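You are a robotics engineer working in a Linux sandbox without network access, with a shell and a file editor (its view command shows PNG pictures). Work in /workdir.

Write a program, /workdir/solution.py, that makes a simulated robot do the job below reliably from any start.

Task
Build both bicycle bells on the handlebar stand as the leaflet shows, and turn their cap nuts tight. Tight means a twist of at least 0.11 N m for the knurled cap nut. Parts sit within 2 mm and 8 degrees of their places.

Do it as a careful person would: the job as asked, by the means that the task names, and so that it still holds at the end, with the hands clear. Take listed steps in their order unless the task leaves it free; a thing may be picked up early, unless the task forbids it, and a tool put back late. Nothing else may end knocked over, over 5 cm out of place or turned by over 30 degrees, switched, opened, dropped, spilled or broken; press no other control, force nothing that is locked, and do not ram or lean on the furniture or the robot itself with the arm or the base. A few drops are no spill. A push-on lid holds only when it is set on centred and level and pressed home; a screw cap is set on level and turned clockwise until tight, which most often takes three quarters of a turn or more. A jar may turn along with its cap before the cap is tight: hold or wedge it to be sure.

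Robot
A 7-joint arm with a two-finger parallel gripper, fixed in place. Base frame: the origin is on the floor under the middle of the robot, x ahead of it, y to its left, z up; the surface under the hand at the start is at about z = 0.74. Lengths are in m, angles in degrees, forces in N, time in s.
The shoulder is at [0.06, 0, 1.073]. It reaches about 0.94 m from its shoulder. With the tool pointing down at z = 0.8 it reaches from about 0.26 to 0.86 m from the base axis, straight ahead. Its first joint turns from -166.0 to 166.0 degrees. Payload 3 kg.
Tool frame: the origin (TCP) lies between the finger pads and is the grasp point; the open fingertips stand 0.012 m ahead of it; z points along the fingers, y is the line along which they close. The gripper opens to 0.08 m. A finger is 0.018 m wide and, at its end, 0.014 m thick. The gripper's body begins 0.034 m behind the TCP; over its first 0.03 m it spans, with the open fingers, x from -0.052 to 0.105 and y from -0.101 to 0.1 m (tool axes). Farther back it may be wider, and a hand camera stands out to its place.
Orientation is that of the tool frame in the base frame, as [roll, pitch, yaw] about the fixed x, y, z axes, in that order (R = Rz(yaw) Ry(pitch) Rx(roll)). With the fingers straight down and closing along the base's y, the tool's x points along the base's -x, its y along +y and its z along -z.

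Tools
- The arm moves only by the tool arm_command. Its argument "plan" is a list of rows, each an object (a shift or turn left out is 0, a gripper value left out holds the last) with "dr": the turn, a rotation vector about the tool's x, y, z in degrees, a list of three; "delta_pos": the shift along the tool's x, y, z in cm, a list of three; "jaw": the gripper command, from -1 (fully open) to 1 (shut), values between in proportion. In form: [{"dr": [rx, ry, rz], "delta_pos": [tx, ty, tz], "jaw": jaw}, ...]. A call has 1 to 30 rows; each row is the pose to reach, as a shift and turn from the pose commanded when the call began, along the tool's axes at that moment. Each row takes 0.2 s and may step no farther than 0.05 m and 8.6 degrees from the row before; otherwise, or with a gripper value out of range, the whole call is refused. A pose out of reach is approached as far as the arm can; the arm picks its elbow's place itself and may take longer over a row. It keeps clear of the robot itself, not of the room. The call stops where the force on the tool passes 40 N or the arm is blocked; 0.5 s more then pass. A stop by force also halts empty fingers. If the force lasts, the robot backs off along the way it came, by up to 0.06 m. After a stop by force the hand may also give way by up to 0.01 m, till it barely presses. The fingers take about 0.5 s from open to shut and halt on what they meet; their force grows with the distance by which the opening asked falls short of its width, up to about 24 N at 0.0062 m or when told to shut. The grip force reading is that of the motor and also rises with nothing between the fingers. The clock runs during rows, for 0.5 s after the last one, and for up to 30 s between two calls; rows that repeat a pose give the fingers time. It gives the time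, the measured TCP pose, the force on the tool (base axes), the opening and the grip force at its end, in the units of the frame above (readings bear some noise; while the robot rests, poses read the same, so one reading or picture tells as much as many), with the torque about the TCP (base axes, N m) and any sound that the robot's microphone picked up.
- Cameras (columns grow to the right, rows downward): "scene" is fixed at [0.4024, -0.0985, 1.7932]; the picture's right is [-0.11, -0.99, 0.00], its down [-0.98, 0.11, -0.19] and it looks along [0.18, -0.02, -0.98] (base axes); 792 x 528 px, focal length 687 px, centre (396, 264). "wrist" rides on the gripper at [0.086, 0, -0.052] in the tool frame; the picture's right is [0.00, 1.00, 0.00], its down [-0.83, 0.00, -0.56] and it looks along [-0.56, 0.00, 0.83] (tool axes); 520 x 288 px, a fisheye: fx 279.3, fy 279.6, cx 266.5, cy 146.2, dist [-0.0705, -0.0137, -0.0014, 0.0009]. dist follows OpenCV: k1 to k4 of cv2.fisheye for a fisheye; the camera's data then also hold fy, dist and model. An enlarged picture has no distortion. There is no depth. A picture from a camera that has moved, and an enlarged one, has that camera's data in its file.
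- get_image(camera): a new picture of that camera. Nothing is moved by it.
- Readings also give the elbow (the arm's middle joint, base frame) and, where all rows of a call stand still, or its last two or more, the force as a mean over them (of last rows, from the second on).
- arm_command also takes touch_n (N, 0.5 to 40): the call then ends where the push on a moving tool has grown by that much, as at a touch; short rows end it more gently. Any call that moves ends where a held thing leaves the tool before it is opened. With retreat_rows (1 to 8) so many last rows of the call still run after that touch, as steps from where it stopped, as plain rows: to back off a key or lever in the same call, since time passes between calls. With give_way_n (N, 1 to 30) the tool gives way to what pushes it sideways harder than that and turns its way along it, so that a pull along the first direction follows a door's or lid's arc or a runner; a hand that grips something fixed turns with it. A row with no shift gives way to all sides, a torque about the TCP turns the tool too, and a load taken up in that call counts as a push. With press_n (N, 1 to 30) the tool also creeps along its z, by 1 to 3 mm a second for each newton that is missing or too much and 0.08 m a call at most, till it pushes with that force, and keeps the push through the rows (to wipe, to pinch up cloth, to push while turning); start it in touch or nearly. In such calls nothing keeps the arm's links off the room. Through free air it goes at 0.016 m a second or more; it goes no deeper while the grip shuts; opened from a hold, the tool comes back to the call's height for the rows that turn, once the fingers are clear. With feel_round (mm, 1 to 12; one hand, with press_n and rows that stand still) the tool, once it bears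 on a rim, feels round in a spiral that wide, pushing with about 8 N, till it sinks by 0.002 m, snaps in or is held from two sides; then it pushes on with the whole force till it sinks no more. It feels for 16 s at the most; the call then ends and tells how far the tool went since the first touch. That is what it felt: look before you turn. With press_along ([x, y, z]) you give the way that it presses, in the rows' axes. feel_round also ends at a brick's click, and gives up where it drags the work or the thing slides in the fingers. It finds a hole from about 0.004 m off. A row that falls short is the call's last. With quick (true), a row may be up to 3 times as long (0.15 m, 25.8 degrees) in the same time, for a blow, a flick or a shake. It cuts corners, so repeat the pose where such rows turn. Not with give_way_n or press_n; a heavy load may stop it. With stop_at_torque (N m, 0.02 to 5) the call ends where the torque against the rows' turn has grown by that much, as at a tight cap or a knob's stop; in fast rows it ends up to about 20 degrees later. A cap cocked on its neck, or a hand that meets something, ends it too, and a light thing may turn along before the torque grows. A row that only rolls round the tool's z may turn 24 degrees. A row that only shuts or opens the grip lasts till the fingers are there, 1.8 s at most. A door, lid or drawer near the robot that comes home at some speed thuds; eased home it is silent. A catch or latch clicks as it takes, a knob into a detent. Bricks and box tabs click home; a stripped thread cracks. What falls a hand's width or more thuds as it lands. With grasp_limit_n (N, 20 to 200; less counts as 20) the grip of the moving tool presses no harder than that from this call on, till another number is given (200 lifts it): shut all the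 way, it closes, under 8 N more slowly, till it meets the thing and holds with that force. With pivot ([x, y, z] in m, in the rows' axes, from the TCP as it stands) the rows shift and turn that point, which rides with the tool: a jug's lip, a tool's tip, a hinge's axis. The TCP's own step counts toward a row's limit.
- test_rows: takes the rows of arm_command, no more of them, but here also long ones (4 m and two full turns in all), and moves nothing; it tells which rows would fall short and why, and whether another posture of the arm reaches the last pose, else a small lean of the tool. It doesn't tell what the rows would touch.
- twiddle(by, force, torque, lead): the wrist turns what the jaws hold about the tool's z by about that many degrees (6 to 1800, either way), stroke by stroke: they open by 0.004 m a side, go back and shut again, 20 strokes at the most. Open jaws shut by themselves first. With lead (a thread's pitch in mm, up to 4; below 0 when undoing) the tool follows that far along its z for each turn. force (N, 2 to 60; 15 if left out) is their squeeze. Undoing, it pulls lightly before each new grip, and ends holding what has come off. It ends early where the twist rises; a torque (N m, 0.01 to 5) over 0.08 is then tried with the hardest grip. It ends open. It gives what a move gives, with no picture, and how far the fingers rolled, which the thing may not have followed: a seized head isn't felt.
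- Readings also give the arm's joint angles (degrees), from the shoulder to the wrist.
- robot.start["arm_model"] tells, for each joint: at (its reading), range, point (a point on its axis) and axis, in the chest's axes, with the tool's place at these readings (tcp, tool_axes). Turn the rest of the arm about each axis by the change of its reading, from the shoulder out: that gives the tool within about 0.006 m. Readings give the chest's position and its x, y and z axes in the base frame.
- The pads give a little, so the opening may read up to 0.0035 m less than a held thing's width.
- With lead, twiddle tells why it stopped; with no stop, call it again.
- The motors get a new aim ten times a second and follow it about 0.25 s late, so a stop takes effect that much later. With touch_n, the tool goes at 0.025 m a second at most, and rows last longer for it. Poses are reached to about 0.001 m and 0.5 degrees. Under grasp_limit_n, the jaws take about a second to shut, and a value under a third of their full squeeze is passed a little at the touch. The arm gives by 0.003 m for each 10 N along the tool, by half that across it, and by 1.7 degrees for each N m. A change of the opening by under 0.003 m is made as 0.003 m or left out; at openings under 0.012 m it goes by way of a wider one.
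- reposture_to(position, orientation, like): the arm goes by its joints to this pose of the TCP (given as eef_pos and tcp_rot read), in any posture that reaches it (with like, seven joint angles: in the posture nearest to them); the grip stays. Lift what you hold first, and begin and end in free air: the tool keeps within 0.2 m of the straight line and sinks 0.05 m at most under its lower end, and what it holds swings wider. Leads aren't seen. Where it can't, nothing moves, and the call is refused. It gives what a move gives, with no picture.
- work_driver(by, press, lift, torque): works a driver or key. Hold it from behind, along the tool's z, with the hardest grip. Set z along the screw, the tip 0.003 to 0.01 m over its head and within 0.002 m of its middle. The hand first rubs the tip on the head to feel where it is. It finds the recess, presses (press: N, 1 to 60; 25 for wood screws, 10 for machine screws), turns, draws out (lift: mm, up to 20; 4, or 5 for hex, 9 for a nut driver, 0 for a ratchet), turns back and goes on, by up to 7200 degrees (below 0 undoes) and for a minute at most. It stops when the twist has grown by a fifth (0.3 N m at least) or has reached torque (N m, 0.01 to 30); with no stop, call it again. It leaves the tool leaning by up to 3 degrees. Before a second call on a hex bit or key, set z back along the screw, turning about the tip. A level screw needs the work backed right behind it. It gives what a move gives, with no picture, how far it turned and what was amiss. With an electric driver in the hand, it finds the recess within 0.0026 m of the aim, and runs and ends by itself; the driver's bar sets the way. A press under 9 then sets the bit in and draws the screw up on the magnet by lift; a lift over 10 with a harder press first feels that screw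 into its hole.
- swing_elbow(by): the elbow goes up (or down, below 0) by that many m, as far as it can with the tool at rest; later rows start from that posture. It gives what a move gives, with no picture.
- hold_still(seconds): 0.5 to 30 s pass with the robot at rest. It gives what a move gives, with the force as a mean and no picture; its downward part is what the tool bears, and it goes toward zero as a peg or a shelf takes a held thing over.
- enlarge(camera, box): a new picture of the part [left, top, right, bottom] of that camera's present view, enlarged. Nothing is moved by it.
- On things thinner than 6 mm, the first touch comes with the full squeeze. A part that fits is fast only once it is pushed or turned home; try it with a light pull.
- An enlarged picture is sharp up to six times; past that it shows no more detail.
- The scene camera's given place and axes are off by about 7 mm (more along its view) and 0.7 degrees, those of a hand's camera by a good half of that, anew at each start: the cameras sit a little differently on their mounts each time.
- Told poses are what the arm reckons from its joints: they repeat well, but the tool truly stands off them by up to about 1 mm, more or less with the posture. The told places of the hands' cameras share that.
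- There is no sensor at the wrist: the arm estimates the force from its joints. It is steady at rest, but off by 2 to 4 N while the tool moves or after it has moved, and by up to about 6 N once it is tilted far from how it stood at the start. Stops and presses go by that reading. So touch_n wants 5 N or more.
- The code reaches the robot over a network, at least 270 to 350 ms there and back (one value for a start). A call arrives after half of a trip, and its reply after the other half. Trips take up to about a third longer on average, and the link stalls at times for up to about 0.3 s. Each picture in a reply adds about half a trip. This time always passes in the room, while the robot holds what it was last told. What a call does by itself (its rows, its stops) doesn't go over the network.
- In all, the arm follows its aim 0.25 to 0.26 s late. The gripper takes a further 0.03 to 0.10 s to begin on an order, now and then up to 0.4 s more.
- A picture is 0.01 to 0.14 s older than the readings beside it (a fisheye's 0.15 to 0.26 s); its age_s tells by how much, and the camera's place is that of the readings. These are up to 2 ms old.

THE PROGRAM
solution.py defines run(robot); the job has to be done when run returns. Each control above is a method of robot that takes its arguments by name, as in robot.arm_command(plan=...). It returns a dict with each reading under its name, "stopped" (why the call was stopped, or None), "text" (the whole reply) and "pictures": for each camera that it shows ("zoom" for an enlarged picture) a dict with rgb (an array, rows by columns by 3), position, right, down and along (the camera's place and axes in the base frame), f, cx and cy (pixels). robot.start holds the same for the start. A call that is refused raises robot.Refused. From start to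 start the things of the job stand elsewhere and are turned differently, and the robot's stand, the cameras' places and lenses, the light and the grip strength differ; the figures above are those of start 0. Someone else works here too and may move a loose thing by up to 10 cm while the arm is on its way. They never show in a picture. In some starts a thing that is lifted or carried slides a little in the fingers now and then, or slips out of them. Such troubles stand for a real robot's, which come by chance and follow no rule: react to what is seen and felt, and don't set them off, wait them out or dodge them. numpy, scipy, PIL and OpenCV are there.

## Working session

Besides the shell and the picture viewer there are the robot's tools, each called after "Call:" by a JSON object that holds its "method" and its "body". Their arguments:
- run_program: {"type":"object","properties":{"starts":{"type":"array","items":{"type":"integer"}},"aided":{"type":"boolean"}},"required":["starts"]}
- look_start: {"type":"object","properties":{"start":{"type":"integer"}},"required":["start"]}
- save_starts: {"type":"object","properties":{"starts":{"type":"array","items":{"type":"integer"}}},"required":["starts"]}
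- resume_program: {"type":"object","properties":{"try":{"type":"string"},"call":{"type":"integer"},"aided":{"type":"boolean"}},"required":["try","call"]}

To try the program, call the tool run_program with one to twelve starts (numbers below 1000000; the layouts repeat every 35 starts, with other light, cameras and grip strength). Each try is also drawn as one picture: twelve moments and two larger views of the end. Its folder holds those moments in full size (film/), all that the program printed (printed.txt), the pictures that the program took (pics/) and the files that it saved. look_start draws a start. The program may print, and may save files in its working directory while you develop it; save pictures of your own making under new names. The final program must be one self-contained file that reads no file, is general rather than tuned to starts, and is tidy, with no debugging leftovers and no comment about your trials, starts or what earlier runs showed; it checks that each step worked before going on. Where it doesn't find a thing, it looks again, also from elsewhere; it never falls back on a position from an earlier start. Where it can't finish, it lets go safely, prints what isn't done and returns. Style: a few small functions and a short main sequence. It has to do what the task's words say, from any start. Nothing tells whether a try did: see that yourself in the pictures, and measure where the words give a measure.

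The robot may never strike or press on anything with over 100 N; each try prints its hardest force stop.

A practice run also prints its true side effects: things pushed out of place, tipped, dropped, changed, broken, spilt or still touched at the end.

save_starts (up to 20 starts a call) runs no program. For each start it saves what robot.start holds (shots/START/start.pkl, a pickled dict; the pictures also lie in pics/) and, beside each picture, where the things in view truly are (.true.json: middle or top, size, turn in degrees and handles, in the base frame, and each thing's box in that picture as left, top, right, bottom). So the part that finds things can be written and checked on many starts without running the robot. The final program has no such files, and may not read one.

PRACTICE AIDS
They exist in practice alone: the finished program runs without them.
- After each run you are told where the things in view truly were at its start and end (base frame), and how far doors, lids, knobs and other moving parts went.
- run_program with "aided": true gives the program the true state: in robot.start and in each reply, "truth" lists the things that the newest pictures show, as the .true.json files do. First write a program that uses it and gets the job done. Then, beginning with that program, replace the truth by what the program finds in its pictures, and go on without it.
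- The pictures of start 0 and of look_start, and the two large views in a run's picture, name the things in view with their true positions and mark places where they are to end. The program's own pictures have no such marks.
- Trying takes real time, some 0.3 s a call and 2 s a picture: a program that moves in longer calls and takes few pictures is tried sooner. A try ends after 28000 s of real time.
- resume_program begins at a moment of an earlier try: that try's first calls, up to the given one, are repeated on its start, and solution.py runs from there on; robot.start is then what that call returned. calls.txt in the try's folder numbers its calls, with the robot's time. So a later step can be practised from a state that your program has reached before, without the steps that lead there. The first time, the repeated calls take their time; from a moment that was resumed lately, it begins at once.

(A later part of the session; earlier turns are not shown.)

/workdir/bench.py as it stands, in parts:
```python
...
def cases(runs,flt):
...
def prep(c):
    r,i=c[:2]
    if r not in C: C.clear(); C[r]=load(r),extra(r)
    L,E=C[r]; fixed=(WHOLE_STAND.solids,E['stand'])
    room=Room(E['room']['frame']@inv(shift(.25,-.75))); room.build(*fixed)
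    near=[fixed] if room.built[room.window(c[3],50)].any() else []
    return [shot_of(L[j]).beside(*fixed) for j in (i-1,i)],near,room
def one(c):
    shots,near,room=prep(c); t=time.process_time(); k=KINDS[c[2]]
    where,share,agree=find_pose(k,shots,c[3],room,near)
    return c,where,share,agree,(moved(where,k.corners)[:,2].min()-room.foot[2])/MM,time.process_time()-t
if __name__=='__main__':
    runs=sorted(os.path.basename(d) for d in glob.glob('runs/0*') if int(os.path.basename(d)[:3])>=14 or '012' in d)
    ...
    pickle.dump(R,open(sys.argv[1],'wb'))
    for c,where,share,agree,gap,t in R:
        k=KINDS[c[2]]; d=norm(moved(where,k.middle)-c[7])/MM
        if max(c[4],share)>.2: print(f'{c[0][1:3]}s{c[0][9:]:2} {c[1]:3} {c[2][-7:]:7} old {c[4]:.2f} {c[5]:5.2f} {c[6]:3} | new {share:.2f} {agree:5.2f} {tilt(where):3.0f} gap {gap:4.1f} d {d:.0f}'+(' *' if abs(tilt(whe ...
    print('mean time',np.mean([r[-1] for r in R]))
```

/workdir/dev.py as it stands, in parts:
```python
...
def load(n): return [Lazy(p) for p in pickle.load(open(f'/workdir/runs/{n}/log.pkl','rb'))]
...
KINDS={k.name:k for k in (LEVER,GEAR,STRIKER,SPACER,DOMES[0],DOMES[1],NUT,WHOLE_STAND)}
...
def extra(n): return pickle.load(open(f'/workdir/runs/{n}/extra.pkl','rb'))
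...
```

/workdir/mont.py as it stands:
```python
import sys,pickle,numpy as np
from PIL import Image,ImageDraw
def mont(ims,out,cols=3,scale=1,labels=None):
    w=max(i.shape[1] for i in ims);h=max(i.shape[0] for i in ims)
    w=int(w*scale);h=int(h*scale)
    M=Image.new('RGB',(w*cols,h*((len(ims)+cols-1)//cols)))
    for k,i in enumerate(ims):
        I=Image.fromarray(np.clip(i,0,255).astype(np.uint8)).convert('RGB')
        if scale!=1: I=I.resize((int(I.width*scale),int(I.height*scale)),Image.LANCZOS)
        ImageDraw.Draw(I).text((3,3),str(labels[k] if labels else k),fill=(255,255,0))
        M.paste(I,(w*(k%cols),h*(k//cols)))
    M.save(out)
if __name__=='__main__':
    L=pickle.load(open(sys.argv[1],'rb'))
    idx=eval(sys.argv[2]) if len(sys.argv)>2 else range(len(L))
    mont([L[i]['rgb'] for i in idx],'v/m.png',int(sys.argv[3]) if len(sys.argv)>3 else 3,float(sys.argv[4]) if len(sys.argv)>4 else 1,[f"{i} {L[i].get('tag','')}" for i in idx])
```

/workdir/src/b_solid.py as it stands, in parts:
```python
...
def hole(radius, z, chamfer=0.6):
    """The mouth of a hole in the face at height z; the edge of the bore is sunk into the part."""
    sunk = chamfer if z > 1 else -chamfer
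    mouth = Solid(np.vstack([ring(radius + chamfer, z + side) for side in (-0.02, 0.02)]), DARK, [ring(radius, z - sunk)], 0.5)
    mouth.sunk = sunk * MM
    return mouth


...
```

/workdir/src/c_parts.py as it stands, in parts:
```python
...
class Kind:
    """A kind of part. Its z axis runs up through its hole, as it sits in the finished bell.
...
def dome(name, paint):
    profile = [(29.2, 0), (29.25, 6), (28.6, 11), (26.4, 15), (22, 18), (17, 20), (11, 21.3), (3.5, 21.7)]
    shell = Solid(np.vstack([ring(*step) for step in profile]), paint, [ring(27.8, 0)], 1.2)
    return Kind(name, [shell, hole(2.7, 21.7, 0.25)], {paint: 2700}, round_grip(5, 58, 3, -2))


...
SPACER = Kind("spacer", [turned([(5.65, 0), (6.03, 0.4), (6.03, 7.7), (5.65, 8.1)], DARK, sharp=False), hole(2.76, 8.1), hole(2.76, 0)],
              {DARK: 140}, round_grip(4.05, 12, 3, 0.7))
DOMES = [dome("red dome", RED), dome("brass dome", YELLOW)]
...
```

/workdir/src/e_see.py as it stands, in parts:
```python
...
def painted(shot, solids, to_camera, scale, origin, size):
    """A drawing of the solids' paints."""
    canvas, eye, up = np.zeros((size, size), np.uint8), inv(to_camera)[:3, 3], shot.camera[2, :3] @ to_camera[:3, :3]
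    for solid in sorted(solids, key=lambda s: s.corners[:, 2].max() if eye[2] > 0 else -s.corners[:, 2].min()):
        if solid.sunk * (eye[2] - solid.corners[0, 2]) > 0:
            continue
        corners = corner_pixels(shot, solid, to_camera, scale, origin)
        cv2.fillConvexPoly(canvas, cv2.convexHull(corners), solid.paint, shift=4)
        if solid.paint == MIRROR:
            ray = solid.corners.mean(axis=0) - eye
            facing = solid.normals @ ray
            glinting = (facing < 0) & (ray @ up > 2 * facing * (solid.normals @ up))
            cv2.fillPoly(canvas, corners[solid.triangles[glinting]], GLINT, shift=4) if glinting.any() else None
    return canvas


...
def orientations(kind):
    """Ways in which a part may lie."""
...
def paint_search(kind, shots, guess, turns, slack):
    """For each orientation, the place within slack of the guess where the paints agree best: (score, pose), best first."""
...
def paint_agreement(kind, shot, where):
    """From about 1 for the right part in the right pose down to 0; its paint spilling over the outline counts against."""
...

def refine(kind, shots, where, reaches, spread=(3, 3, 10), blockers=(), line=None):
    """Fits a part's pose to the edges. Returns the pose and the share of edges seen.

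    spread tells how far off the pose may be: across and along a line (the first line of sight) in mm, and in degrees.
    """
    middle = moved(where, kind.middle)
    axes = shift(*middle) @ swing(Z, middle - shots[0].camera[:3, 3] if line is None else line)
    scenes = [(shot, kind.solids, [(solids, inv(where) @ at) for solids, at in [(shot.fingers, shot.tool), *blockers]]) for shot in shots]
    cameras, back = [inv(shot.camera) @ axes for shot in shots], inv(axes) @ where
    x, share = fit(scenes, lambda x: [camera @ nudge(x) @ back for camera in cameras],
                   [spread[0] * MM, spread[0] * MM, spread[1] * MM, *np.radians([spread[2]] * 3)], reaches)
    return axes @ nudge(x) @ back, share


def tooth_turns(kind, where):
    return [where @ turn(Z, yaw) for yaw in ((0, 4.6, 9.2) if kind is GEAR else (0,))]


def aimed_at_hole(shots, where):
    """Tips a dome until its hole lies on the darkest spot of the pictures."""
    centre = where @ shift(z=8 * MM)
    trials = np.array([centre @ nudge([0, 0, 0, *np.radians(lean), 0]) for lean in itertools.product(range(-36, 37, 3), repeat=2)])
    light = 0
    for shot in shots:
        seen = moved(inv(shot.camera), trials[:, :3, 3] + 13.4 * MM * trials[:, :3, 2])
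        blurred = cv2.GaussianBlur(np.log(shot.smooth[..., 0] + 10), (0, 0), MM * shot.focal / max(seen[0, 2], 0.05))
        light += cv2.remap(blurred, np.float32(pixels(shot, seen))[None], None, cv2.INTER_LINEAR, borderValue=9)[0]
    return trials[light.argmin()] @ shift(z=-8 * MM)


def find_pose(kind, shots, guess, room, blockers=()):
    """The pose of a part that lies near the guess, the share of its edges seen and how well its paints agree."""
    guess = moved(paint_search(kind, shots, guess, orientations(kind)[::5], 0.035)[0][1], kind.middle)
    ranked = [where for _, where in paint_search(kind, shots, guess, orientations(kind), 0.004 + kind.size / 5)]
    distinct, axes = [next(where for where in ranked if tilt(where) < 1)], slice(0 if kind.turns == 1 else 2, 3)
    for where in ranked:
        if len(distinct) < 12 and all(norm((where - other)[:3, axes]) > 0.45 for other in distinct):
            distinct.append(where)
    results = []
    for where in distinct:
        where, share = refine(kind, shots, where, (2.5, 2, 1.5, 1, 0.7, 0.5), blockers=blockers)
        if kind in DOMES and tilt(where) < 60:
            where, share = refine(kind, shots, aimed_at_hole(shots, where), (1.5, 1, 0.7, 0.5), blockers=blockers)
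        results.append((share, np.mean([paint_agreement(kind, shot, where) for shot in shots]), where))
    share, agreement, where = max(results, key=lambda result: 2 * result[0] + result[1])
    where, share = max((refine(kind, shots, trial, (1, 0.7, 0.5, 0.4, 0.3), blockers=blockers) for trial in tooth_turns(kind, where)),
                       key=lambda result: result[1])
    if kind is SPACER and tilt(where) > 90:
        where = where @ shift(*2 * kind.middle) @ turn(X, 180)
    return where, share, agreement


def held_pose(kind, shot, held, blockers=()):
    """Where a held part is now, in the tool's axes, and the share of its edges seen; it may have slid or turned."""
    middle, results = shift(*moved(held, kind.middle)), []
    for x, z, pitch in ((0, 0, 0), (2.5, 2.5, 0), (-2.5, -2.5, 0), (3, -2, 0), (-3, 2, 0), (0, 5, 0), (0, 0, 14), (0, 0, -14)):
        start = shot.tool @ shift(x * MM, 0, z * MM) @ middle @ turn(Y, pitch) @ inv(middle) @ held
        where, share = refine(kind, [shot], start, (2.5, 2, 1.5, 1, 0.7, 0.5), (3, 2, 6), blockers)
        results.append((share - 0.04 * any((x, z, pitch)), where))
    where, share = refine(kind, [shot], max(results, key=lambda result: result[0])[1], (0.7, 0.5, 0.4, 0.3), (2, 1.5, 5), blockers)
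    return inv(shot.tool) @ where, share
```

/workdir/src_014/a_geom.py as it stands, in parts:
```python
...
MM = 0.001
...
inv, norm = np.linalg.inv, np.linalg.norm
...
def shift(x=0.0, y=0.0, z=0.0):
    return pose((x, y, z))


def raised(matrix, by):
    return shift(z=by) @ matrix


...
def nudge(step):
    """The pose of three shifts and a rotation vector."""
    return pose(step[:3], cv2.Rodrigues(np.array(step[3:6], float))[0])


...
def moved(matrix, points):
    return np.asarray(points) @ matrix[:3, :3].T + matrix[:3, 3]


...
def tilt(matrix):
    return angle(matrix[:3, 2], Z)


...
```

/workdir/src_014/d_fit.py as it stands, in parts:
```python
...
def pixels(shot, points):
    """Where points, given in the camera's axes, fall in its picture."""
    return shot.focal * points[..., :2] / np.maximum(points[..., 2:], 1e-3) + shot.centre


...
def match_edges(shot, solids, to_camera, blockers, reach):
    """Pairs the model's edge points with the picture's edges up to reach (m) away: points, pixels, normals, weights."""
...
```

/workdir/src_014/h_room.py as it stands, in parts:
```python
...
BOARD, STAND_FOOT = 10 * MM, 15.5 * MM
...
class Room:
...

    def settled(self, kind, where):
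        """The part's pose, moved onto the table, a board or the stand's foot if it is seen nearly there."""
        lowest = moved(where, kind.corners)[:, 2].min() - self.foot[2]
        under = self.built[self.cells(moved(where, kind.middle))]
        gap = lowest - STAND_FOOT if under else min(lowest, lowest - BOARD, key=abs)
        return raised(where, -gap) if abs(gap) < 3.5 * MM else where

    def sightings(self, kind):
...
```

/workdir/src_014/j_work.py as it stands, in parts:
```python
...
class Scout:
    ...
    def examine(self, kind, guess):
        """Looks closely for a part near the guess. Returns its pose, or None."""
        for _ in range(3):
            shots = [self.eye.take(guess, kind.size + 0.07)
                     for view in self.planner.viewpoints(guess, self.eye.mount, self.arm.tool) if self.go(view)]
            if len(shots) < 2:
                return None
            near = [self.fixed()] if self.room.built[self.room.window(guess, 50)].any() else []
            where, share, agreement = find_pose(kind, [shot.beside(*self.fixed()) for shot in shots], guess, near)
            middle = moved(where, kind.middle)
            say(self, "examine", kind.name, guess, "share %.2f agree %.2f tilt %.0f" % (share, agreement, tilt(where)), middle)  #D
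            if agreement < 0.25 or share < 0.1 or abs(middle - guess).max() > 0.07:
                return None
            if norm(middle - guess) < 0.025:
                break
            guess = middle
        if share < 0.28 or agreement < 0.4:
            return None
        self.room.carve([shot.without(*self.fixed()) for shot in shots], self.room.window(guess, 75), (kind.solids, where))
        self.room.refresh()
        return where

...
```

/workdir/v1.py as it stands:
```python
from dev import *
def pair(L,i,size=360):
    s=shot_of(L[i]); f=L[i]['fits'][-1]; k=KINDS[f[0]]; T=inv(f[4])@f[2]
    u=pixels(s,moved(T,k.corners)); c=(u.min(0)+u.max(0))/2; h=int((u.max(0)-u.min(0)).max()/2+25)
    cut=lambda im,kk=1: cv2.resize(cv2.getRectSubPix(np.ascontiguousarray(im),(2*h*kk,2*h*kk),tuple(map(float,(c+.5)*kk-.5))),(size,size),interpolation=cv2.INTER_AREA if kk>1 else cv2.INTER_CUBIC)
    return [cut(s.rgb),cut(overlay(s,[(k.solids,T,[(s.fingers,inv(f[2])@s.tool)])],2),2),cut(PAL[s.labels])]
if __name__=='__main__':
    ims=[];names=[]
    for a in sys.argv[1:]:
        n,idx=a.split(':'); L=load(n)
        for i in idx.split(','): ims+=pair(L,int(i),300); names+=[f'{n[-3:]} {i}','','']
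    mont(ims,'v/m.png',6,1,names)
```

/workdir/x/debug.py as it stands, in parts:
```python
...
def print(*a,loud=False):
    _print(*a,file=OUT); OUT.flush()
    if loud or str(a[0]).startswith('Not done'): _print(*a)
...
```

```bash
cd /workdir && export OMP_NUM_THREADS=1 OPENBLAS_NUM_THREADS=1 && sed -i 's/if solid.sunk \* (eye\[2\] - solid.corners\[0, 2\]) > 0:/if solid.sunk * (eye[2] - solid.corners[0, 2]) < 0:/' src/e_see.py && cat > b2.py <<'E'
from bench import *
def explained(kind, shot, where, blockers):
    to_camera=inv(shot.camera)@where
    points, at, normal, clarity = match_edges(shot, kind.solids, to_camera, [(s,inv(where)@a) for s,a in [(shot.fingers,shot.tool),*blockers]], .3*MM)
    if not len(points): return 0
    seen=moved(to_camera,points); px=shot.focal*MM/seen[:,2].mean()
    w=clarity*np.exp(-(norm(at-pixels(shot,seen),axis=1)/px/.25)**2)
    cells,idx=np.unique(np.rint(at/px/1.5),axis=0,return_inverse=True)
    return ndimage.maximum(w,idx.ravel(),np.arange(len(cells))).sum()*1.5
for a in sys.argv[1:]:
  r,ids=a.split(':')
  for c in cases([r],'.'):
    if str(c[1]) not in ids.split(','): continue
    shots,near,room=prep(c); kind=KINDS[c[2]]; guess=c[3]
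    guess = moved(paint_search(kind, shots, guess, orientations(kind)[::5], 0.035)[0][1], kind.middle)
    R=paint_search(kind, shots, guess, orientations(kind), 0.004 + kind.size / 5); ranked=[w for _,w in R]
    distinct, axes = [next(where for where in ranked if tilt(where) < 1)], slice(0 if kind.turns == 1 else 2, 3)
    for where in ranked:
        if len(distinct) < 12 and all(norm((where - other)[:3, axes]) > 0.45 for other in distinct): distinct.append(where)
    out=[]
    for j,w0 in enumerate(distinct):
        w,share=refine(kind, shots, w0, (2.5, 2, 1.5, 1, 0.7, 0.5), blockers=near)
        ag=np.mean([paint_agreement(kind, s, w) for s in shots])
        out.append((2*share+ag,f'   {j:2} t0 {tilt(w0):3.0f} t {tilt(w):3.0f} share {share:.2f} agree {ag:.2f} expl {np.mean([explained(kind,s,w,near) for s in shots]):.0f} gap {(moved(w,kind.corners)[:,2].min()-room.foot[2])/MM:.1f}'))
    print(r,c[1],c[2]); [print(o[1]) for o in sorted(out,reverse=True)[:4]]
E
python b2.py 014_start28:110,114,124,133,137 014_start4:59,147 014_start25:64,77
```

```text
014_start28 110 cap nut
    1 t0  90 t  88 share 0.46 agree 0.79 expl 61 gap -2.0
    0 t0   0 t   5 share 0.34 agree 0.75 expl 51 gap 0.1
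    2 t0  60 t  60 share 0.37 agree 0.64 expl 43 gap -3.4
    3 t0  90 t  92 share 0.29 agree 0.70 expl 38 gap -0.8
014_start28 114 cap nut
    1 t0  90 t  88 share 0.48 agree 0.76 expl 66 gap -0.8
    0 t0   0 t   6 share 0.35 agree 0.71 expl 52 gap 0.4
   10 t0  60 t  63 share 0.27 agree 0.66 expl 35 gap -2.9
    9 t0  90 t  90 share 0.25 agree 0.69 expl 41 gap -2.3
014_start28 124 cap nut
    0 t0   0 t   0 share 0.58 agree 0.81 expl 69 gap -1.0
    4 t0  90 t  83 share 0.32 agree 0.79 expl 37 gap -4.6
    3 t0  90 t  81 share 0.32 agree 0.78 expl 35 gap -5.0
    1 t0  60 t  60 share 0.33 agree 0.75 expl 28 gap -5.8
014_start28 133 cap nut
    1 t0 160 t 164 share 0.48 agree 0.70 expl 67 gap -1.3
    0 t0   0 t   4 share 0.38 agree 0.71 expl 46 gap 1.7
    3 t0  60 t  63 share 0.29 agree 0.77 expl 36 gap -1.0
    5 t0  90 t  87 share 0.33 agree 0.66 expl 37 gap -0.8
014_start28 137 cap nut
    1 t0 180 t 179 share 0.53 agree 0.75 expl 75 gap -1.0
    0 t0   0 t   2 share 0.42 agree 0.76 expl 52 gap 3.0
    6 t0  60 t  59 share 0.33 agree 0.76 expl 33 gap -1.0
    4 t0  60 t  59 share 0.29 agree 0.76 expl 34 gap -1.4
014_start4 59 striker
    1 t0 100 t  90 share 0.48 agree 0.65 expl 136 gap -0.5
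    2 t0  75 t  85 share 0.25 agree 0.17 expl 85 gap -2.3
   10 t0  38 t  45 share 0.21 agree 0.07 expl 78 gap 6.4
    3 t0 100 t  99 share 0.16 agree 0.17 expl 68 gap 0.1
014_start4 147 striker
    1 t0  75 t  73 share 0.42 agree 0.63 expl 142 gap -1.5
    2 t0 100 t  96 share 0.22 agree 0.20 expl 83 gap -3.0
    3 t0 100 t 100 share 0.30 agree 0.02 expl 76 gap -1.7
    5 t0  35 t  44 share 0.23 agree 0.06 expl 92 gap -3.0
014_start25 64 striker
    1 t0  75 t  67 share 0.52 agree 0.56 expl 169 gap -0.7
    5 t0  35 t  30 share 0.34 agree 0.13 expl 113 gap -2.3
    8 t0 180 t 166 share 0.27 agree 0.08 expl 86 gap 2.8
    0 t0   0 t   7 share 0.26 agree 0.07 expl 103 gap -2.0
014_start25 77 striker
    1 t0  75 t  66 share 0.50 agree 0.58 expl 152 gap -1.2
    2 t0 100 t 100 share 0.24 agree 0.17 expl 76 gap -3.4
    6 t0 180 t 178 share 0.25 agree 0.13 expl 72 gap -0.2
    3 t0 100 t  96 share 0.22 agree 0.14 expl 73 gap -3.8
```

```bash
cd /workdir && export OMP_NUM_THREADS=1 OPENBLAS_NUM_THREADS=1 && python - <<'E'
def sub(f,a,b):
    s=open(f).read(); assert s.count(a)==1,(f,a); open(f,'w').write(s.replace(a,b))
sub('src/e_see.py','''def refine(kind''','''def edges_explained(kind, shot, where):
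    """How many cells of a 1.5 mm grid hold an edge of the picture that lies on one of the model's."""
    to_camera = inv(shot.camera) @ where
    points, at, _, clarity = match_edges(shot, kind.solids, to_camera, [(shot.fingers, inv(where) @ shot.tool)], 0.3 * MM)
    scale = shot.focal * MM / moved(to_camera, kind.middle)[2]
    close = norm(at - pixels(shot, moved(to_camera, points)), axis=1) < 0.25 * scale
    return len(np.unique(np.rint(at[close & (clarity > 0.4)] / scale / 1.5), axis=0))


def refine(kind''')
sub('src/e_see.py','''        results.append((share, np.mean([paint_agreement(kind, shot, where) for shot in shots]), where))
    share, agreement, where = max(results, key=lambda result: 2 * result[0] + result[1])
''','''        agreement = np.mean([paint_agreement(kind, shot, where) for shot in shots])
        results.append((2 * share + agreement - 0.25 * min(abs(room.hovering(kind, where)) / (4 * MM), 1) ** 2,
                        sum(edges_explained(kind, shot, where) for shot in shots), agreement, where))
    most = max(result[1] for result in results) + 1
    _, _, agreement, where = max(results, key=lambda result: result[0] + result[1] / most)
''')
sub('src/h_room.py','''    def settled(self, kind, where):
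        """The part's pose, moved onto the table, a board or the stand's foot if it is seen nearly there."""
        lowest = moved(where, kind.corners)[:, 2].min() - self.foot[2]
        under = self.built[self.cells(moved(where, kind.middle))]
        gap = lowest - STAND_FOOT if under else min(lowest, lowest - BOARD, key=abs)
        return raised(where, -gap) if abs(gap) < 3.5 * MM else where
''','''    def hovering(self, kind, where):
        """How far a part is above the nearest of the levels that it may rest on."""
        corners = moved(where, kind.corners)
        levels = np.r_[0, BOARD, STAND_FOOT * self.built[self.cells(corners)].any(), self.built[self.cells(corners)]]
        return min(corners[:, 2].min() - self.foot[2] - levels, key=abs)

    def settled(self, kind, where):
        gap = self.hovering(kind, where)
        return raised(where, -gap) if abs(gap) < 3.5 * MM else where
''')
sub('src/j_work.py','for shot in shots], guess, near)','for shot in shots], guess, self.room, near)')
E
time python bench.py bA.pkl . > o1.txt; grep -c . o1.txt; grep '\*' o1.txt | head -90; tail -1 o1.txt
```

```text
192
12s13  31 b lever old 0.14  0.06  33 | new 0.25 -0.05  74 gap -2.5 d 23 *
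12s13  33 b lever old 0.10  0.03 178 | new 0.21  0.02  14 gap 46.7 d 6 *
12s13  50 b lever old 0.21 -0.15 176 | new 0.20  0.02  36 gap 39.5 d 11 *
12s13  91 spacer  old 0.30  0.61  58 | new 0.71  0.84   1 gap -1.0 d 1 *
12s13  94 spacer  old 0.35  0.64  69 | new 0.77  0.84   0 gap -0.7 d 0 *
12s13 109 spacer  old 0.47  0.67  11 | new 0.68  0.82   3 gap -1.0 d 1 *
12s13 130 cap nut old 0.35  0.79  25 | new 0.54  0.71   1 gap -0.9 d 0 *
14s0   46 b lever old 0.28  0.62  69 | new 0.26  0.66 178 gap  2.5 d 2 *
14s0   51 b lever old 0.31  0.57  39 | new 0.25  0.66 179 gap  3.2 d 3 *
14s0   61 b lever old 0.62  0.86 166 | new 0.34  0.66 179 gap  2.6 d 4 *
14s0   63 b lever old 0.34  0.65 176 | new 0.60  0.86 166 gap -0.1 d 4 *
14s18 142 cap nut old 0.06 -0.30 127 | new 0.24 -0.40 112 gap -108.1 d 11 *
14s25  39 gear    old 0.12 -0.34  28 | new 0.38 -0.34  43 gap 58.9 d 5 *
14s25  64 striker old 0.33  0.03  29 | new 0.52  0.56  66 gap -0.7 d 2 *
14s25  77 striker old 0.27  0.28  97 | new 0.50  0.58  66 gap -1.2 d 2 *
14s25  89 striker old 0.11  0.15 101 | new 0.21  0.11  41 gap 30.3 d 7 *
14s25  95 striker old 0.36  0.41  66 | new 0.00  0.43 180 gap -29.4 d 71 *
14s25  97 striker old 0.02  0.00 179 | new 0.22 -0.06 100 gap 27.8 d 7 *
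14s25 121 striker old 0.26  0.14 102 | new 0.46  0.56  68 gap -1.2 d 3 *
14s28 110 cap nut old 0.36  0.69  53 | new 0.46  0.79  88 gap -1.9 d 3 *
14s28 114 cap nut old 0.36  0.64   3 | new 0.48  0.76  88 gap -0.8 d 2 *
14s28 120 cap nut old 0.30  0.76  81 | new 0.53  0.80  88 gap -1.8 d 4 *
14s28 133 cap nut old 0.50  0.77  18 | new 0.48  0.70 164 gap -1.3 d 4 *
14s28 137 cap nut old 0.51  0.79   2 | new 0.53  0.75 179 gap -1.1 d 5 *
14s28 141 cap nut old 0.51  0.81   1 | new 0.53  0.74 179 gap -1.3 d 4 *
14s28 145 cap nut old 0.51  0.80   0 | new 0.53  0.74 179 gap -1.3 d 4 *
14s28 149 cap nut old 0.51  0.81   1 | new 0.54  0.74 179 gap -1.6 d 4 *
14s28 159 cap nut old 0.52  0.80   1 | new 0.52  0.74 179 gap -1.4 d 4 *
14s28 163 cap nut old 0.49  0.78   1 | new 0.51  0.73 179 gap -1.3 d 4 *
14s28 167 cap nut old 0.52  0.82   0 | new 0.53  0.73 179 gap -1.5 d 4 *
14s28 173 cap nut old 0.52  0.79   1 | new 0.53  0.76 179 gap -1.5 d 4 *
14s28 177 cap nut old 0.50  0.80   1 | new 0.52  0.74 179 gap -1.1 d 4 *
14s28 181 cap nut old 0.51  0.82   1 | new 0.52  0.72 179 gap -1.4 d 4 *
14s28 185 cap nut old 0.51  0.79   1 | new 0.52  0.76 179 gap -0.9 d 4 *
14s28 189 cap nut old 0.53  0.82   0 | new 0.54  0.73 179 gap -1.4 d 4 *
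14s28 193 cap nut old 0.51  0.80   1 | new 0.53  0.75 179 gap -1.2 d 4 *
14s4   59 striker old 0.43  0.32 103 | new 0.49  0.65  90 gap -0.6 d 2 *
14s4   76 striker old 0.29 -0.28  34 | new 0.00 -0.49  74 gap  1.0 d 8 *
14s4   80 striker old 0.30  0.22  68 | new 0.00  0.00  75 gap -8.6 d 55 *
14s4   88 striker old 0.27  0.19 179 | new 0.00 -0.19  38 gap -44.5 d 84 *
14s4   92 striker old 0.39  0.42  74 | new 0.18  0.39 175 gap 71.9 d 49 *
14s4   94 striker old 0.32  0.60 168 | new 0.07 -0.14  39 gap 16.1 d 37 *
14s4   97 striker old 0.14  0.55 176 | new 0.95 -0.51   0 gap  4.1 d 58 *
14s4  120 striker old 0.26  0.27  68 | new 0.00 -0.08  38 gap -12.1 d 57 *
14s4  132 striker old 0.28  0.17 179 | new 0.00 -0.21 100 gap -43.4 d 84 *
14s4  136 striker old 0.40  0.42  75 | new 0.18  0.38 174 gap 71.6 d 50 *
14s4  141 striker old 0.39  0.26   2 | new 0.00  0.28  38 gap -6.3 d 53 *
14s4  143 striker old 0.46  0.43 103 | new 0.40  0.66  96 gap -0.4 d 1 *
14s4  180 striker old 0.22  0.17 178 | new 0.00 -0.43  38 gap -41.4 d 81 *
14s4  184 striker old 0.25  0.55  38 | new 0.18  0.39 172 gap 71.6 d 49 *
14s4  186 striker old 0.18  0.66 172 | new 0.23  0.26   5 gap 19.1 d 38 *
14s5   96 ss dome old 0.36  0.90   2 | new 0.26  0.91 178 gap -0.2 d 11 *
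14s5  103 cap nut old 0.21  0.41  57 | new 0.22  0.15  48 gap -42.5 d 4 *
mean time 1.5016800080219774
real	3m40.018s
user	7m15.157s
sys	0m0.511s
```

```bash
cd /workdir && export OMP_NUM_THREADS=1 OPENBLAS_NUM_THREADS=1 && cat > b3.py <<'E'
from dev import *
R=pickle.load(open(sys.argv[1],'rb'))
for name in KINDS:
    g=[(r[2],r[3],r[4],tilt(r[1])) for r in R if r[0][2]==name and r[2]>.25 and r[3]>.45]
    if g:
        g=np.array(g); gap=np.where(g[:,2]>5,g[:,2]-10,g[:,2])
        print(f'{name:12} n {len(g)} share',np.percentile(g[:,0],[0,10,50]).round(2),'agree',np.percentile(g[:,1],[0,10,50]).round(2),'gap',np.percentile(gap,[0,10,50,90,100]).round(1))
for d in sorted(glob.glob('runs/014*')):
    E=extra(d[5:]); print(d[14:],'%.4f'%E['stand'][2,3],end='; ')
E
python b3.py bA.pkl; echo; grep dome o1.txt; python v1.py 014_start0:45,46,60,61 014_start5:95,96 014_start4:142,143
```

```text
thumb lever  n 50 share [0.25 0.33 0.65] agree [0.65 0.72 0.87] gap [-2.3 -1.  -0.5  1.8  3.2]
gear         n 17 share [0.46 0.48 0.52] agree [0.78 0.78 0.8 ] gap [-1.6 -0.6 -0.4 -0.2 -0.1]
striker      n 32 share [0.38 0.4  0.57] agree [0.52 0.56 0.82] gap [-2.1 -1.4 -0.2  0.4  0.6]
spacer       n 18 share [0.57 0.62 0.68] agree [0.71 0.79 0.83] gap [-1.4 -1.3 -1.  -0.7 -0.6]
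red dome     n 6 share [0.33 0.39 0.48] agree [0.84 0.86 0.9 ] gap [-0.8 -0.7  0.2  1.7  2. ]
brass dome   n 7 share [0.26 0.3  0.39] agree [0.79 0.83 0.89] gap [-1.8 -1.5 -0.2  0.   0.1]
cap nut      n 33 share [0.46 0.51 0.54] agree [0.7  0.73 0.76] gap [-1.9 -1.5 -1.  -0.6 -0.2]
0 0.7402; 18 0.7397; 21 0.7398; 25 0.7386; 28 0.7401; 3 0.7398; 4 0.7395; 5 0.7413; 
12s13 116 ed dome old 0.48  0.91  13 | new 0.48  0.91  13 gap  1.3 d 1
12s13 123 ss dome old 0.52  0.90   0 | new 0.52  0.90   0 gap  9.9 d 0
12s19  86 ed dome old 0.51  0.88  13 | new 0.51  0.90  13 gap  2.0 d 0
12s19  93 ss dome old 0.35  0.87  14 | new 0.33  0.85  11 gap -0.5 d 1
14s18 104 ed dome old 0.46  0.90  14 | new 0.46  0.89  15 gap -0.0 d 1
14s18 111 ss dome old 0.44  0.91  16 | new 0.34  0.89  21 gap -1.8 d 1
14s18 124 ss dome old 0.39  0.87   2 | new 0.39  0.87   2 gap  0.0 d 1
14s28  96 ed dome old 0.49  0.87   3 | new 0.49  0.87   3 gap  9.2 d 0
14s28 103 ss dome old 0.44  0.91   1 | new 0.45  0.91   1 gap 10.1 d 0
14s3  103 ed dome old 0.48  0.84   2 | new 0.48  0.84   2 gap 10.4 d 1
14s3  110 ss dome old 0.39  0.77  21 | new 0.40  0.79  20 gap -1.3 d 0
14s5   89 ed dome old 0.38  0.91   3 | new 0.33  0.90   4 gap  9.4 d 2
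14s5   96 ss dome old 0.36  0.90   2 | new 0.26  0.91 178 gap -0.2 d 11 *
```

View /workdir/v/m.png

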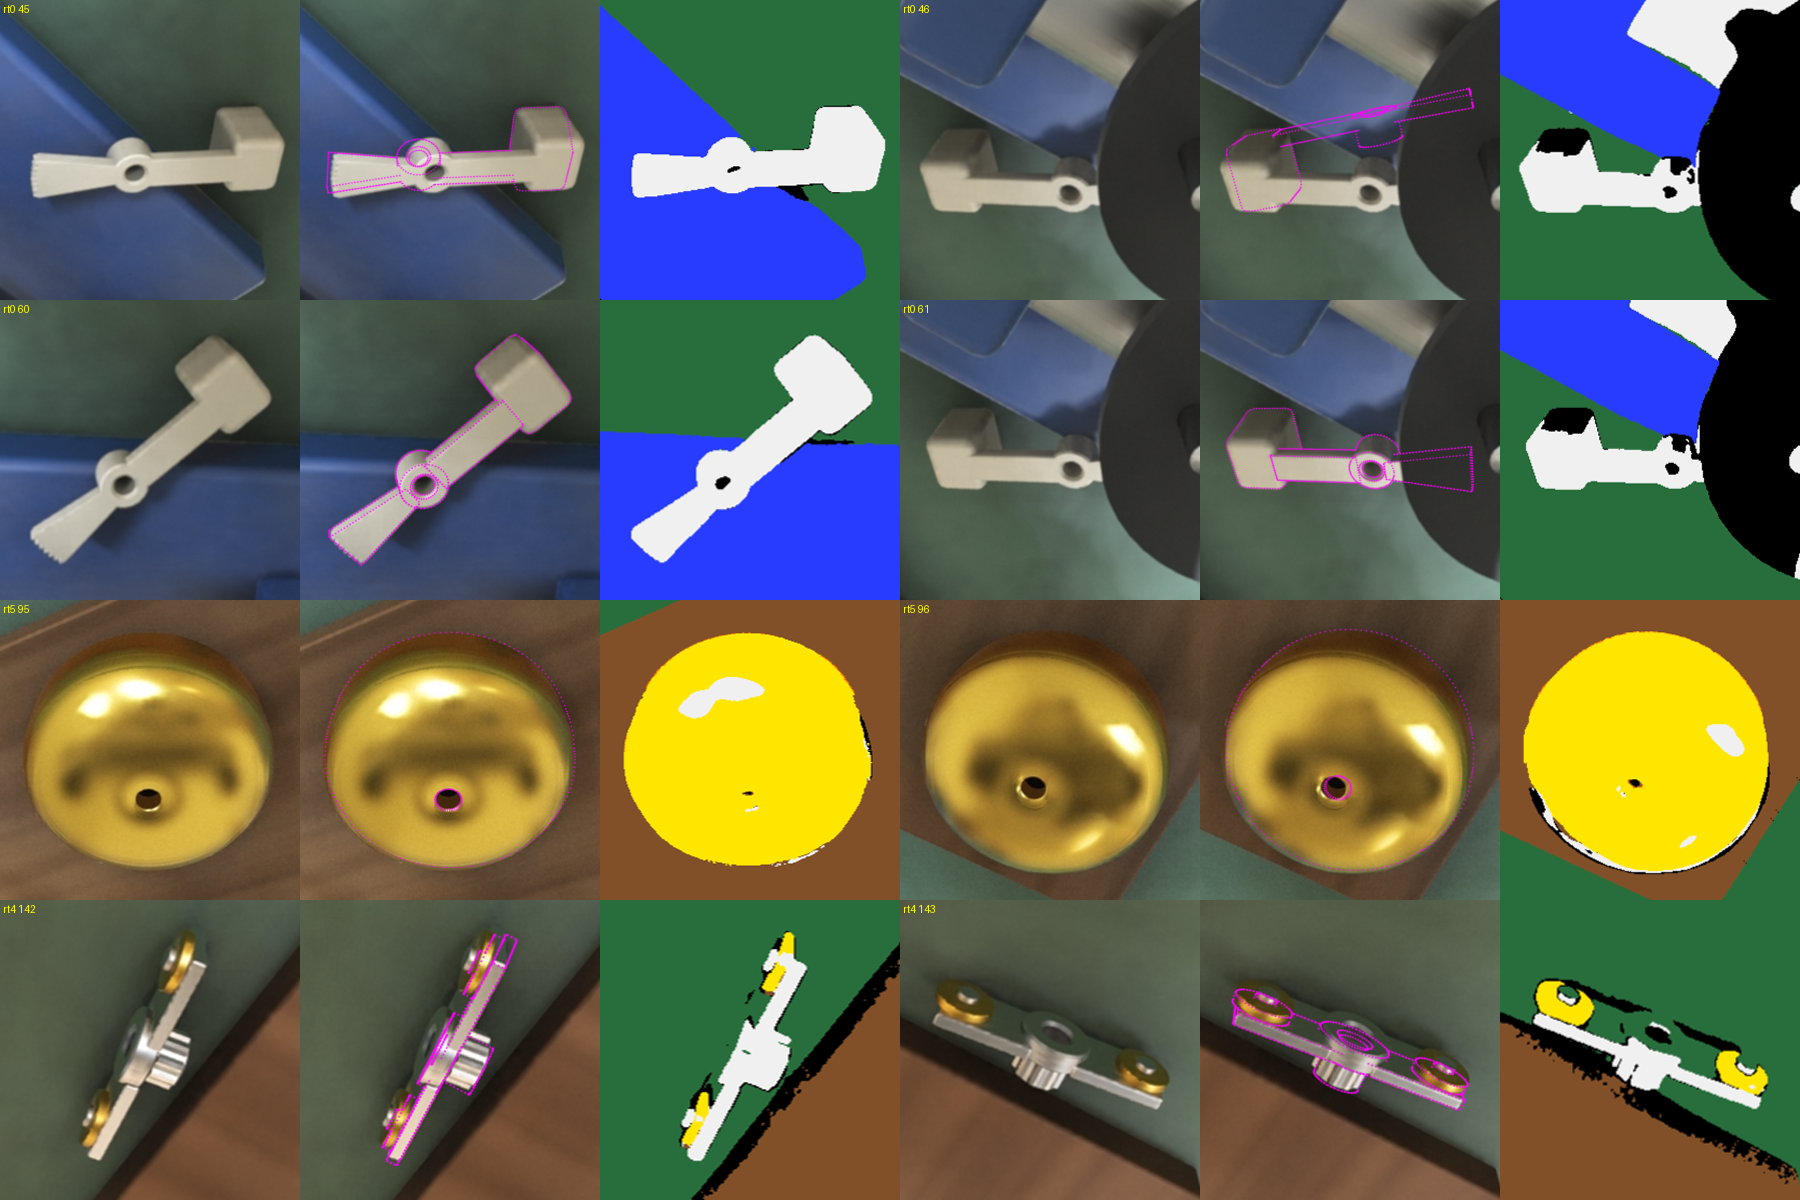

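```bash
cd /workdir && export OMP_NUM_THREADS=1 OPENBLAS_NUM_THREADS=1 && python - <<'E'
s=open('src/e_see.py').read()
a=s.index('def aimed_at_hole('); b=s.index('def held_pose(')
s=s[:a]+'''def hole_light(shots, poses):
    """For poses of a dome, how bright the pictures are where its hole would be."""
    light = 0
    for shot in shots:
        seen = moved(inv(shot.camera), poses[:, :3, 3] + 21.4 * MM * poses[:, :3, 2])
        blurred = cv2.GaussianBlur(np.log(shot.smooth[..., 0] + 10), (0, 0), MM * shot.focal / max(seen[0, 2], 0.05))
        light += cv2.remap(blurred, np.float32(pixels(shot, seen))[None], None, cv2.INTER_LINEAR, borderValue=6)[0]
    return light / len(shots)


def tipped(kind, where, lean):
    """The pose after a turn about the part's middle, given as a rotation vector in degrees."""
    return where @ shift(*kind.middle) @ nudge([0, 0, 0, *np.radians(lean)]) @ shift(*-kind.middle)


Finding = collections.namedtuple("Finding", "rating where share agreement")


def finding(kind, shots, where, room, blockers):
    """Fits a part from a rough pose, and rates the result by edges, paints and whether it rests on something."""
    where, share = refine(kind, shots, where, (2.5, 2, 1.5, 1, 0.7, 0.5), blockers=blockers)
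    rating = 0
    if kind in DOMES:
        trials = np.array([tipped(kind, where, (*lean, 0)) for lean in itertools.product(range(-36, 37, 3), repeat=2)])
        where, share = refine(kind, shots, trials[hole_light(shots, trials).argmin()], (1.5, 1, 0.7, 0.5), blockers=blockers)
        rating = 0.5 * (4.5 - hole_light(shots, where[None])[0])
    agreement = np.mean([paint_agreement(kind, shot, where) for shot in shots])
    rating += np.mean([edges_explained(kind, shot, where) for shot in shots]) / (2 * kind.size / MM)
    rating += 2 * share + agreement - 0.25 * min(abs(room.hovering(kind, where)) / (4 * MM), 1) ** 2
    return Finding(rating, where, share, agreement)


def find_pose(kind, shots, guess, room, blockers=()):
    """The best finding for a part that lies near the guess."""
    def best_of(poses, *others):
        return max([finding(kind, shots, where, room, blockers) for where in poses] + [*others], key=lambda found: found.rating)

    guess = moved(paint_search(kind, shots, guess, orientations(kind)[::5], 0.035)[0][1], kind.middle)
    ranked = [where for _, where in paint_search(kind, shots, guess, orientations(kind), 0.004 + kind.size / 5)]
    distinct, axes = [next(where for where in ranked if tilt(where) < 1)], slice(0 if kind.turns == 1 else 2, 3)
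    for where in ranked:
        if len(distinct) < 12 and all(norm((where - other)[:3, axes]) > 0.45 for other in distinct):
            distinct.append(where)
    best = best_of(distinct)
    for lean in (14, 8):
        best = best_of([tipped(kind, best.where, lean * axis) for axis in (X, -X, Y, -Y)], best)
    where, share = max((refine(kind, shots, trial, (1, 0.7, 0.5, 0.4, 0.3), blockers=blockers) for trial in tooth_turns(kind, best.where)),
                       key=lambda result: result[1])
    return best._replace(where=tipped(kind, where, 180 * X) if kind is SPACER and tilt(where) > 90 else where, share=share)


'''+s[b:]
open('src/e_see.py','w').write(s)
def sub(f,a,b):
    s=open(f).read(); assert s.count(a)==1,(f,a); open(f,'w').write(s.replace(a,b))
sub('src/c_parts.py','''    return Kind(name, [shell, hole(2.7, 21.7, 0.25)]''','''    from_inside = hole(2.7, 20.6, 0.25)
    from_inside.sunk = -21 * MM
    return Kind(name, [shell, hole(2.7, 21.7, 0.25), from_inside]''')
sub('bench.py','where,share,agree=find_pose','rating,where,share,agree=find_pose')
sub('bench.py','time.process_time()-t\n','time.process_time()-t,rating\n')
sub('bench.py','for c,where,share,agree,gap,t in R','for c,where,share,agree,gap,t,rating in R')
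sub('bench.py','new {share','new {rating:.1f} {share')
sub('bench.py','[r[-1] for r in R]','[r[-2] for r in R]')
E
time python bench.py bB.pkl . > o1.txt; python b3.py bB.pkl | head -7; tail -1 o1.txt; python - <<'E'
from dev import *
R=pickle.load(open('bB.pkl','rb'))
for c,w,sh,ag,gap,t,ra in sorted(R,key=lambda r:r[-1]):
    if 1.0<ra<2.45 or (ra>=2.45 and (sh<.4 or ag<.55)) or 'dome' in c[2]: print(f'{c[0][1:3]}s{c[0][9:]:2} {c[1]:3} {c[2][-7:]:7} {ra:.2f} sh {sh:.2f} ag {ag:.2f} t {tilt(w):.0f} gap {gap:.1f}')
E
```

```text
thumb lever  n 50 share [0.28 0.5  0.66] agree [0.64 0.75 0.9 ] gap [-2.3 -1.1 -0.5  0.6  2.8]
gear         n 17 share [0.46 0.48 0.52] agree [0.77 0.78 0.8 ] gap [-1.6 -0.6 -0.4 -0.2 -0.1]
striker      n 32 share [0.42 0.46 0.59] agree [0.56 0.62 0.82] gap [-1.8 -1.2 -0.2  0.4  0.6]
spacer       n 18 share [0.57 0.62 0.68] agree [0.72 0.79 0.83] gap [-1.4 -1.3 -1.  -0.7 -0.6]
red dome     n 6 share [0.38 0.41 0.48] agree [0.86 0.86 0.88] gap [-0.8 -0.5  0.7  1.6  1.9]
brass dome   n 7 share [0.35 0.38 0.44] agree [0.82 0.85 0.89] gap [-1.6 -1.  -0.   0.3  0.5]
cap nut      n 33 share [0.46 0.51 0.54] agree [0.71 0.72 0.76] gap [-2.  -1.5 -1.  -0.5 -0.3]
mean time 1.8892622882124543
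14s18 115 ss dome -0.16 sh 0.04 ag -0.17 t 49 gap 185.8
14s5  103 cap nut 1.04 sh 0.23 ag 0.26 t 42 gap -42.5
14s18  93 spacer  1.07 sh 0.14 ag 0.28 t 64 gap 1.6
14s25  97 striker 1.08 sh 0.27 ag 0.06 t 2 gap 13.7
14s4  186 striker 1.14 sh 0.26 ag 0.28 t 19 gap 15.9
14s18  84 spacer  1.15 sh 0.14 ag 0.27 t 65 gap 1.6
14s3   49 gear    1.18 sh 0.16 ag 0.04 t 153 gap -2.8
14s4  124 striker 1.21 sh 0.15 ag 0.43 t 171 gap 67.1
14s4  188 striker 1.22 sh 0.18 ag 0.27 t 4 gap 70.3
14s4   92 striker 1.26 sh 0.17 ag 0.42 t 170 gap 71.4
14s4  136 striker 1.29 sh 0.17 ag 0.42 t 171 gap 70.6
14s4   97 striker 1.32 sh 0.00 ag -0.58 t 14 gap 3.2
14s25 101 striker 1.34 sh 0.16 ag 0.53 t 163 gap 70.7
14s4  122 striker 1.35 sh 0.16 ag 0.49 t 165 gap 67.5
14s4  184 striker 1.35 sh 0.18 ag 0.45 t 165 gap 71.0
14s25 103 striker 1.53 sh 0.16 ag 0.67 t 166 gap 71.6
14s4  172 striker 1.59 sh 0.20 ag 0.59 t 167 gap 66.6
14s0   51 b lever 1.68 sh 0.28 ag 0.64 t 62 gap 0.3
14s0   43 b lever 2.09 sh 0.34 ag 0.65 t 179 gap 2.8
14s0   61 b lever 2.16 sh 0.35 ag 0.66 t 178 gap 2.6
14s18 124 ss dome 2.34 sh 0.40 ag 0.87 t 1 gap -0.5
14s5   96 ss dome 2.40 sh 0.35 ag 0.89 t 4 gap 8.4
14s4   99 striker 2.40 sh 0.42 ag 0.64 t 102 gap -0.5
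12s19  93 ss dome 2.42 sh 0.41 ag 0.88 t 12 gap -0.3
14s5   89 ed dome 2.45 sh 0.38 ag 0.90 t 2 gap 10.3
14s3  110 ss dome 2.46 sh 0.48 ag 0.82 t 15 gap 0.5
14s3  103 ed dome 2.49 sh 0.43 ag 0.87 t 0 gap 9.7
14s18 111 ss dome 2.63 sh 0.44 ag 0.92 t 16 gap -0.0
12s13 116 ed dome 2.68 sh 0.48 ag 0.90 t 13 gap 1.3
14s18 104 ed dome 2.72 sh 0.50 ag 0.86 t 16 gap 1.1
14s28 103 ss dome 2.75 sh 0.44 ag 0.91 t 1 gap 10.1
14s28  96 ed dome 2.85 sh 0.49 ag 0.87 t 3 gap 9.2
12s13 123 ss dome 2.90 sh 0.52 ag 0.89 t 0 gap 10.0
12s19  86 ed dome 2.98 sh 0.51 ag 0.88 t 13 gap 1.9
real	4m33.635s
user	9m1.099s
sys	0m0.305s
```

```bash
cd /workdir; for s in 3 5 18; do echo "== $s"; grep " twiddle\|seated" runs/014_start$s/trace.txt | sed 's/the twist at the wrist rose to the torque asked for/ROSE/' | cut -c1-80 | awk '{printf "%s;", $0; if (NR%2==0) print ""}' | tr -s ' '; done; echo; grep -h "in hand" runs/014_*/trace.txt | awk '{print $6}' | sort -n | head -12 | tr '\n' ' '; echo; grep -h "grasp cost" runs/014_start{3,5,18}/trace.txt | awk '$5>4' | cut -c1-100
```

```text
== 3
 108 #23 seated share 0.75 [0.2 0.2 0.6] [ 0.6 -0.6 0. ]; 260 #40 seated share 0.74 [0.4 0. 0.2] [ 0.7 -0.4 -3.7];
 305 #47 seated share 0.46 [-0. 0. 0.3] [0.3 0.6 1.8]; 365 #56 seated share 0.47 [ 0. -0.1 0.6] [-0.4 0.3 2.1];
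 466 #69 seated share 0.70 [-0.1 0.2 -0.6] [0.4 0.3 0.2]; 518 #76 seated share 0.78 [-0.2 -0.2 0.2] [0.3 0.2 0.6];
 567 #83 seated share 0.68 [-0.1 -0. -0.1] [ 1.3 0.7 -0.1]; 660 #101 seated share 0.70 [-0. -0.2 -0.2] [-0.4 -0.7 0. ];
 717 #108 seated share 0.66 [ 0.1 -0.2 -0.1] [-2.5 -1.4 0.5]; 780 #115 seated share 0.64 [ 0.2 -0.5 -0. ] [-3.5 -0.9 0.3];
 845 #121 twiddle 400 0.14 400.0 None z 46.2; 906 #121 twiddle 1300 0.14 1000.0 None z 41.3;
 968 #121 twiddle 1300 0.14 900.0 None z 41.1;1000 #121 twiddle 600 0.14 96.0 ROSE z 43.2;
1020 #121 twiddle 200 0.2 200.0 None z 43.6;1023 #122 seated share 0.60 [-0.1 0. -0.5] [-0.3 0.4 -0.8];
1095 #130 twiddle 400 0.14 400.0 None z 46.2;1165 #130 twiddle 1300 0.14 1170.0 None z 41.6;
1220 #130 twiddle 1300 0.14 615.0 ROSE z 42.6;1240 #130 twiddle 200 0.2 200.0 None z 42.9;
1243 #131 seated share 0.69 [ 0.2 0.1 -0.5] [ 0.2 -0.9 -0.5];== 5
 109 #23 seated share 0.71 [0.1 0.3 0.1] [ 0.3 -0.6 -0.3]; 206 #34 seated share 0.75 [0.2 0.3 0.4] [ 0.1 -0.8 0.3];
 260 #41 seated share 0.51 [ 0.1 -0.1 0.6] [0.5 0.2 3.6]; 320 #50 seated share 0.52 [ 0. -0. 0.7] [ 0.5 0.6 -0.7];
 371 #57 seated share 0.73 [-0.2 0. 0. ] [ 0.2 -0.4 -0.5]; 456 #67 seated share 0.74 [-0.1 -0. 0.2] [ 0.9 -0.3 0.1];
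 541 #78 seated share 0.65 [ 0.1 -0.1 -0. ] [-0.1 -0.6 -0.3]; 595 #87 seated share 0.62 [ 0.1 -0.2 -0. ] [-0.2 0.7 -0.2];
 652 #94 seated share 0.45 [ 0.2 0.2 -0.1] [ 1.8 -1.3 0.4]; 701 #101 seated share 0.63 [0.3 0.3 0. ] [ 2.8 -1.8 -0. ];
 850 #122 twiddle 400 0.14 400.0 None z 46.7; 912 #122 twiddle 1300 0.14 990.0 None z 41.0;
 973 #122 twiddle 1300 0.14 900.0 None z 40.7;1026 #122 twiddle 600 0.14 210.0 ROSE z 43.8;
1058 #122 twiddle 200 0.2 200.0 None z 43.0;1061 #123 seated share 0.65 [ 0. -0. -1.] [ 1.2 -0.9 -0.8];
1142 #131 twiddle 400 0.14 400.0 None z 44.2;1204 #131 twiddle 1300 0.14 1000.0 None z 40.4;
1269 #131 twiddle 1300 0.14 762.0 ROSE z 40.9;1290 #131 twiddle 200 0.2 200.0 None z 42.6;
1293 #132 seated share 0.67 [-0.1 0.1 -0.9] [ 0.7 0.2 -1. ];== 18
 101 #23 seated share 0.77 [ 0.3 -0. 0.4] [-0.2 -0.7 -0.4]; 155 #32 seated share 0.72 [0.1 0.3 0.2] [ 0.1 -0. 0.3];
 199 #39 seated share 0.43 [-0. 0. 0.] [0.8 0.1 7.9]; 250 #48 seated share 0.44 [-0.1 0.2 0.3] [-0.4 -0.4 7.8];
 295 #55 seated share 0.74 [-0.1 -0.2 -0.1] [ 0.4 -0.1 0.1]; 386 #73 seated share 0.73 [-0.1 0.1 0.2] [-0.1 -0.2 -0.2];
 427 #80 seated share 0.75 [ 0.1 -0.1 0. ] [-0.2 -0.8 0.5]; 523 #102 seated share 0.69 [-0.1 -0.1 0.1] [0.8 1.3 0.7];
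 569 #109 seated share 0.47 [ 0.5 0.3 -0.1] [ 1.6 -3. 0.2]; 700 #129 seated share 0.45 [0.6 0.1 0. ] [ 0.9 -3.5 0. ];
 794 #139 twiddle 400 0.14 400.0 None z 47.3; 854 #139 twiddle 1300 0.14 990.0 None z 41.4;
 928 #139 twiddle 1300 0.14 775.0 ROSE z 42.1; 949 #139 twiddle 200 0.2 200.0 None z 43.2;
 952 #140 seated share 0.60 [ 0.2 -0. -0.6] [ 0.6 -0.3 -1.1];1091 #161 twiddle 400 0.14 400.0 None z 46.5;
1162 #161 twiddle 1300 0.14 1150.0 None z 41.5;1229 #161 twiddle 1300 0.14 815.0 None z 41.8;
1282 #161 twiddle 600 0.14 196.0 ROSE z 43.0;1302 #161 twiddle 200 0.2 200.0 None z 43.1;
1305 #162 seated share 0.66 [ 0.1 0.1 -0.3] [ 0.1 -1.1 0.7];
0.26 0.29 0.36 0.40 0.43 0.44 0.45 0.47 0.47 0.48 0.48 0.49 
 122 #25  grasp cost 14.7 own 3.3 False w 55 lean 15 pitch 76 [ 2. -0. 11.]
 177 #31  grasp cost 12.1 own 2.1 False w 55 lean 50 pitch 40 [-7.  0. 10.]
 379 #58  grasp cost 26.9 own 5.7 False w 12 lean 44 pitch 136 [-7. -0. 11.]
 481 #71  grasp cost 8.2 own 7.1 True w 12 lean 7 pitch 16 [-0. -0. 11.]
 126 #25  grasp cost 13.8 own 3.0 False w 55 lean 37 pitch 52 [-7. -0. 11.]
 385 #59  grasp cost 10.7 own 10.5 True w 12 lean 32 pitch 4 [ 0. -0. 10.]
 414 #62  grasp cost 6.7 own 6.1 True w 12 lean 11 pitch 12 [ 7. -0. 10.]
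 467 #69  grasp cost 11.4 own 1.4 False w 12 lean 45 pitch 44 [-7. -0.  9.]
 396 #75  grasp cost 10.8 own 10.6 True w 12 lean 10 pitch 8 [-7.  0. 10.]
 587 #111  grasp cost 9.1 own 0.8 False w 58 lean 45 pitch 60 [-4. -0.  6.]
1000 #153  grasp cost 7.9 own 0.8 False w 15 lean 4 pitch 4 [-5.5  0.   9. ]
```

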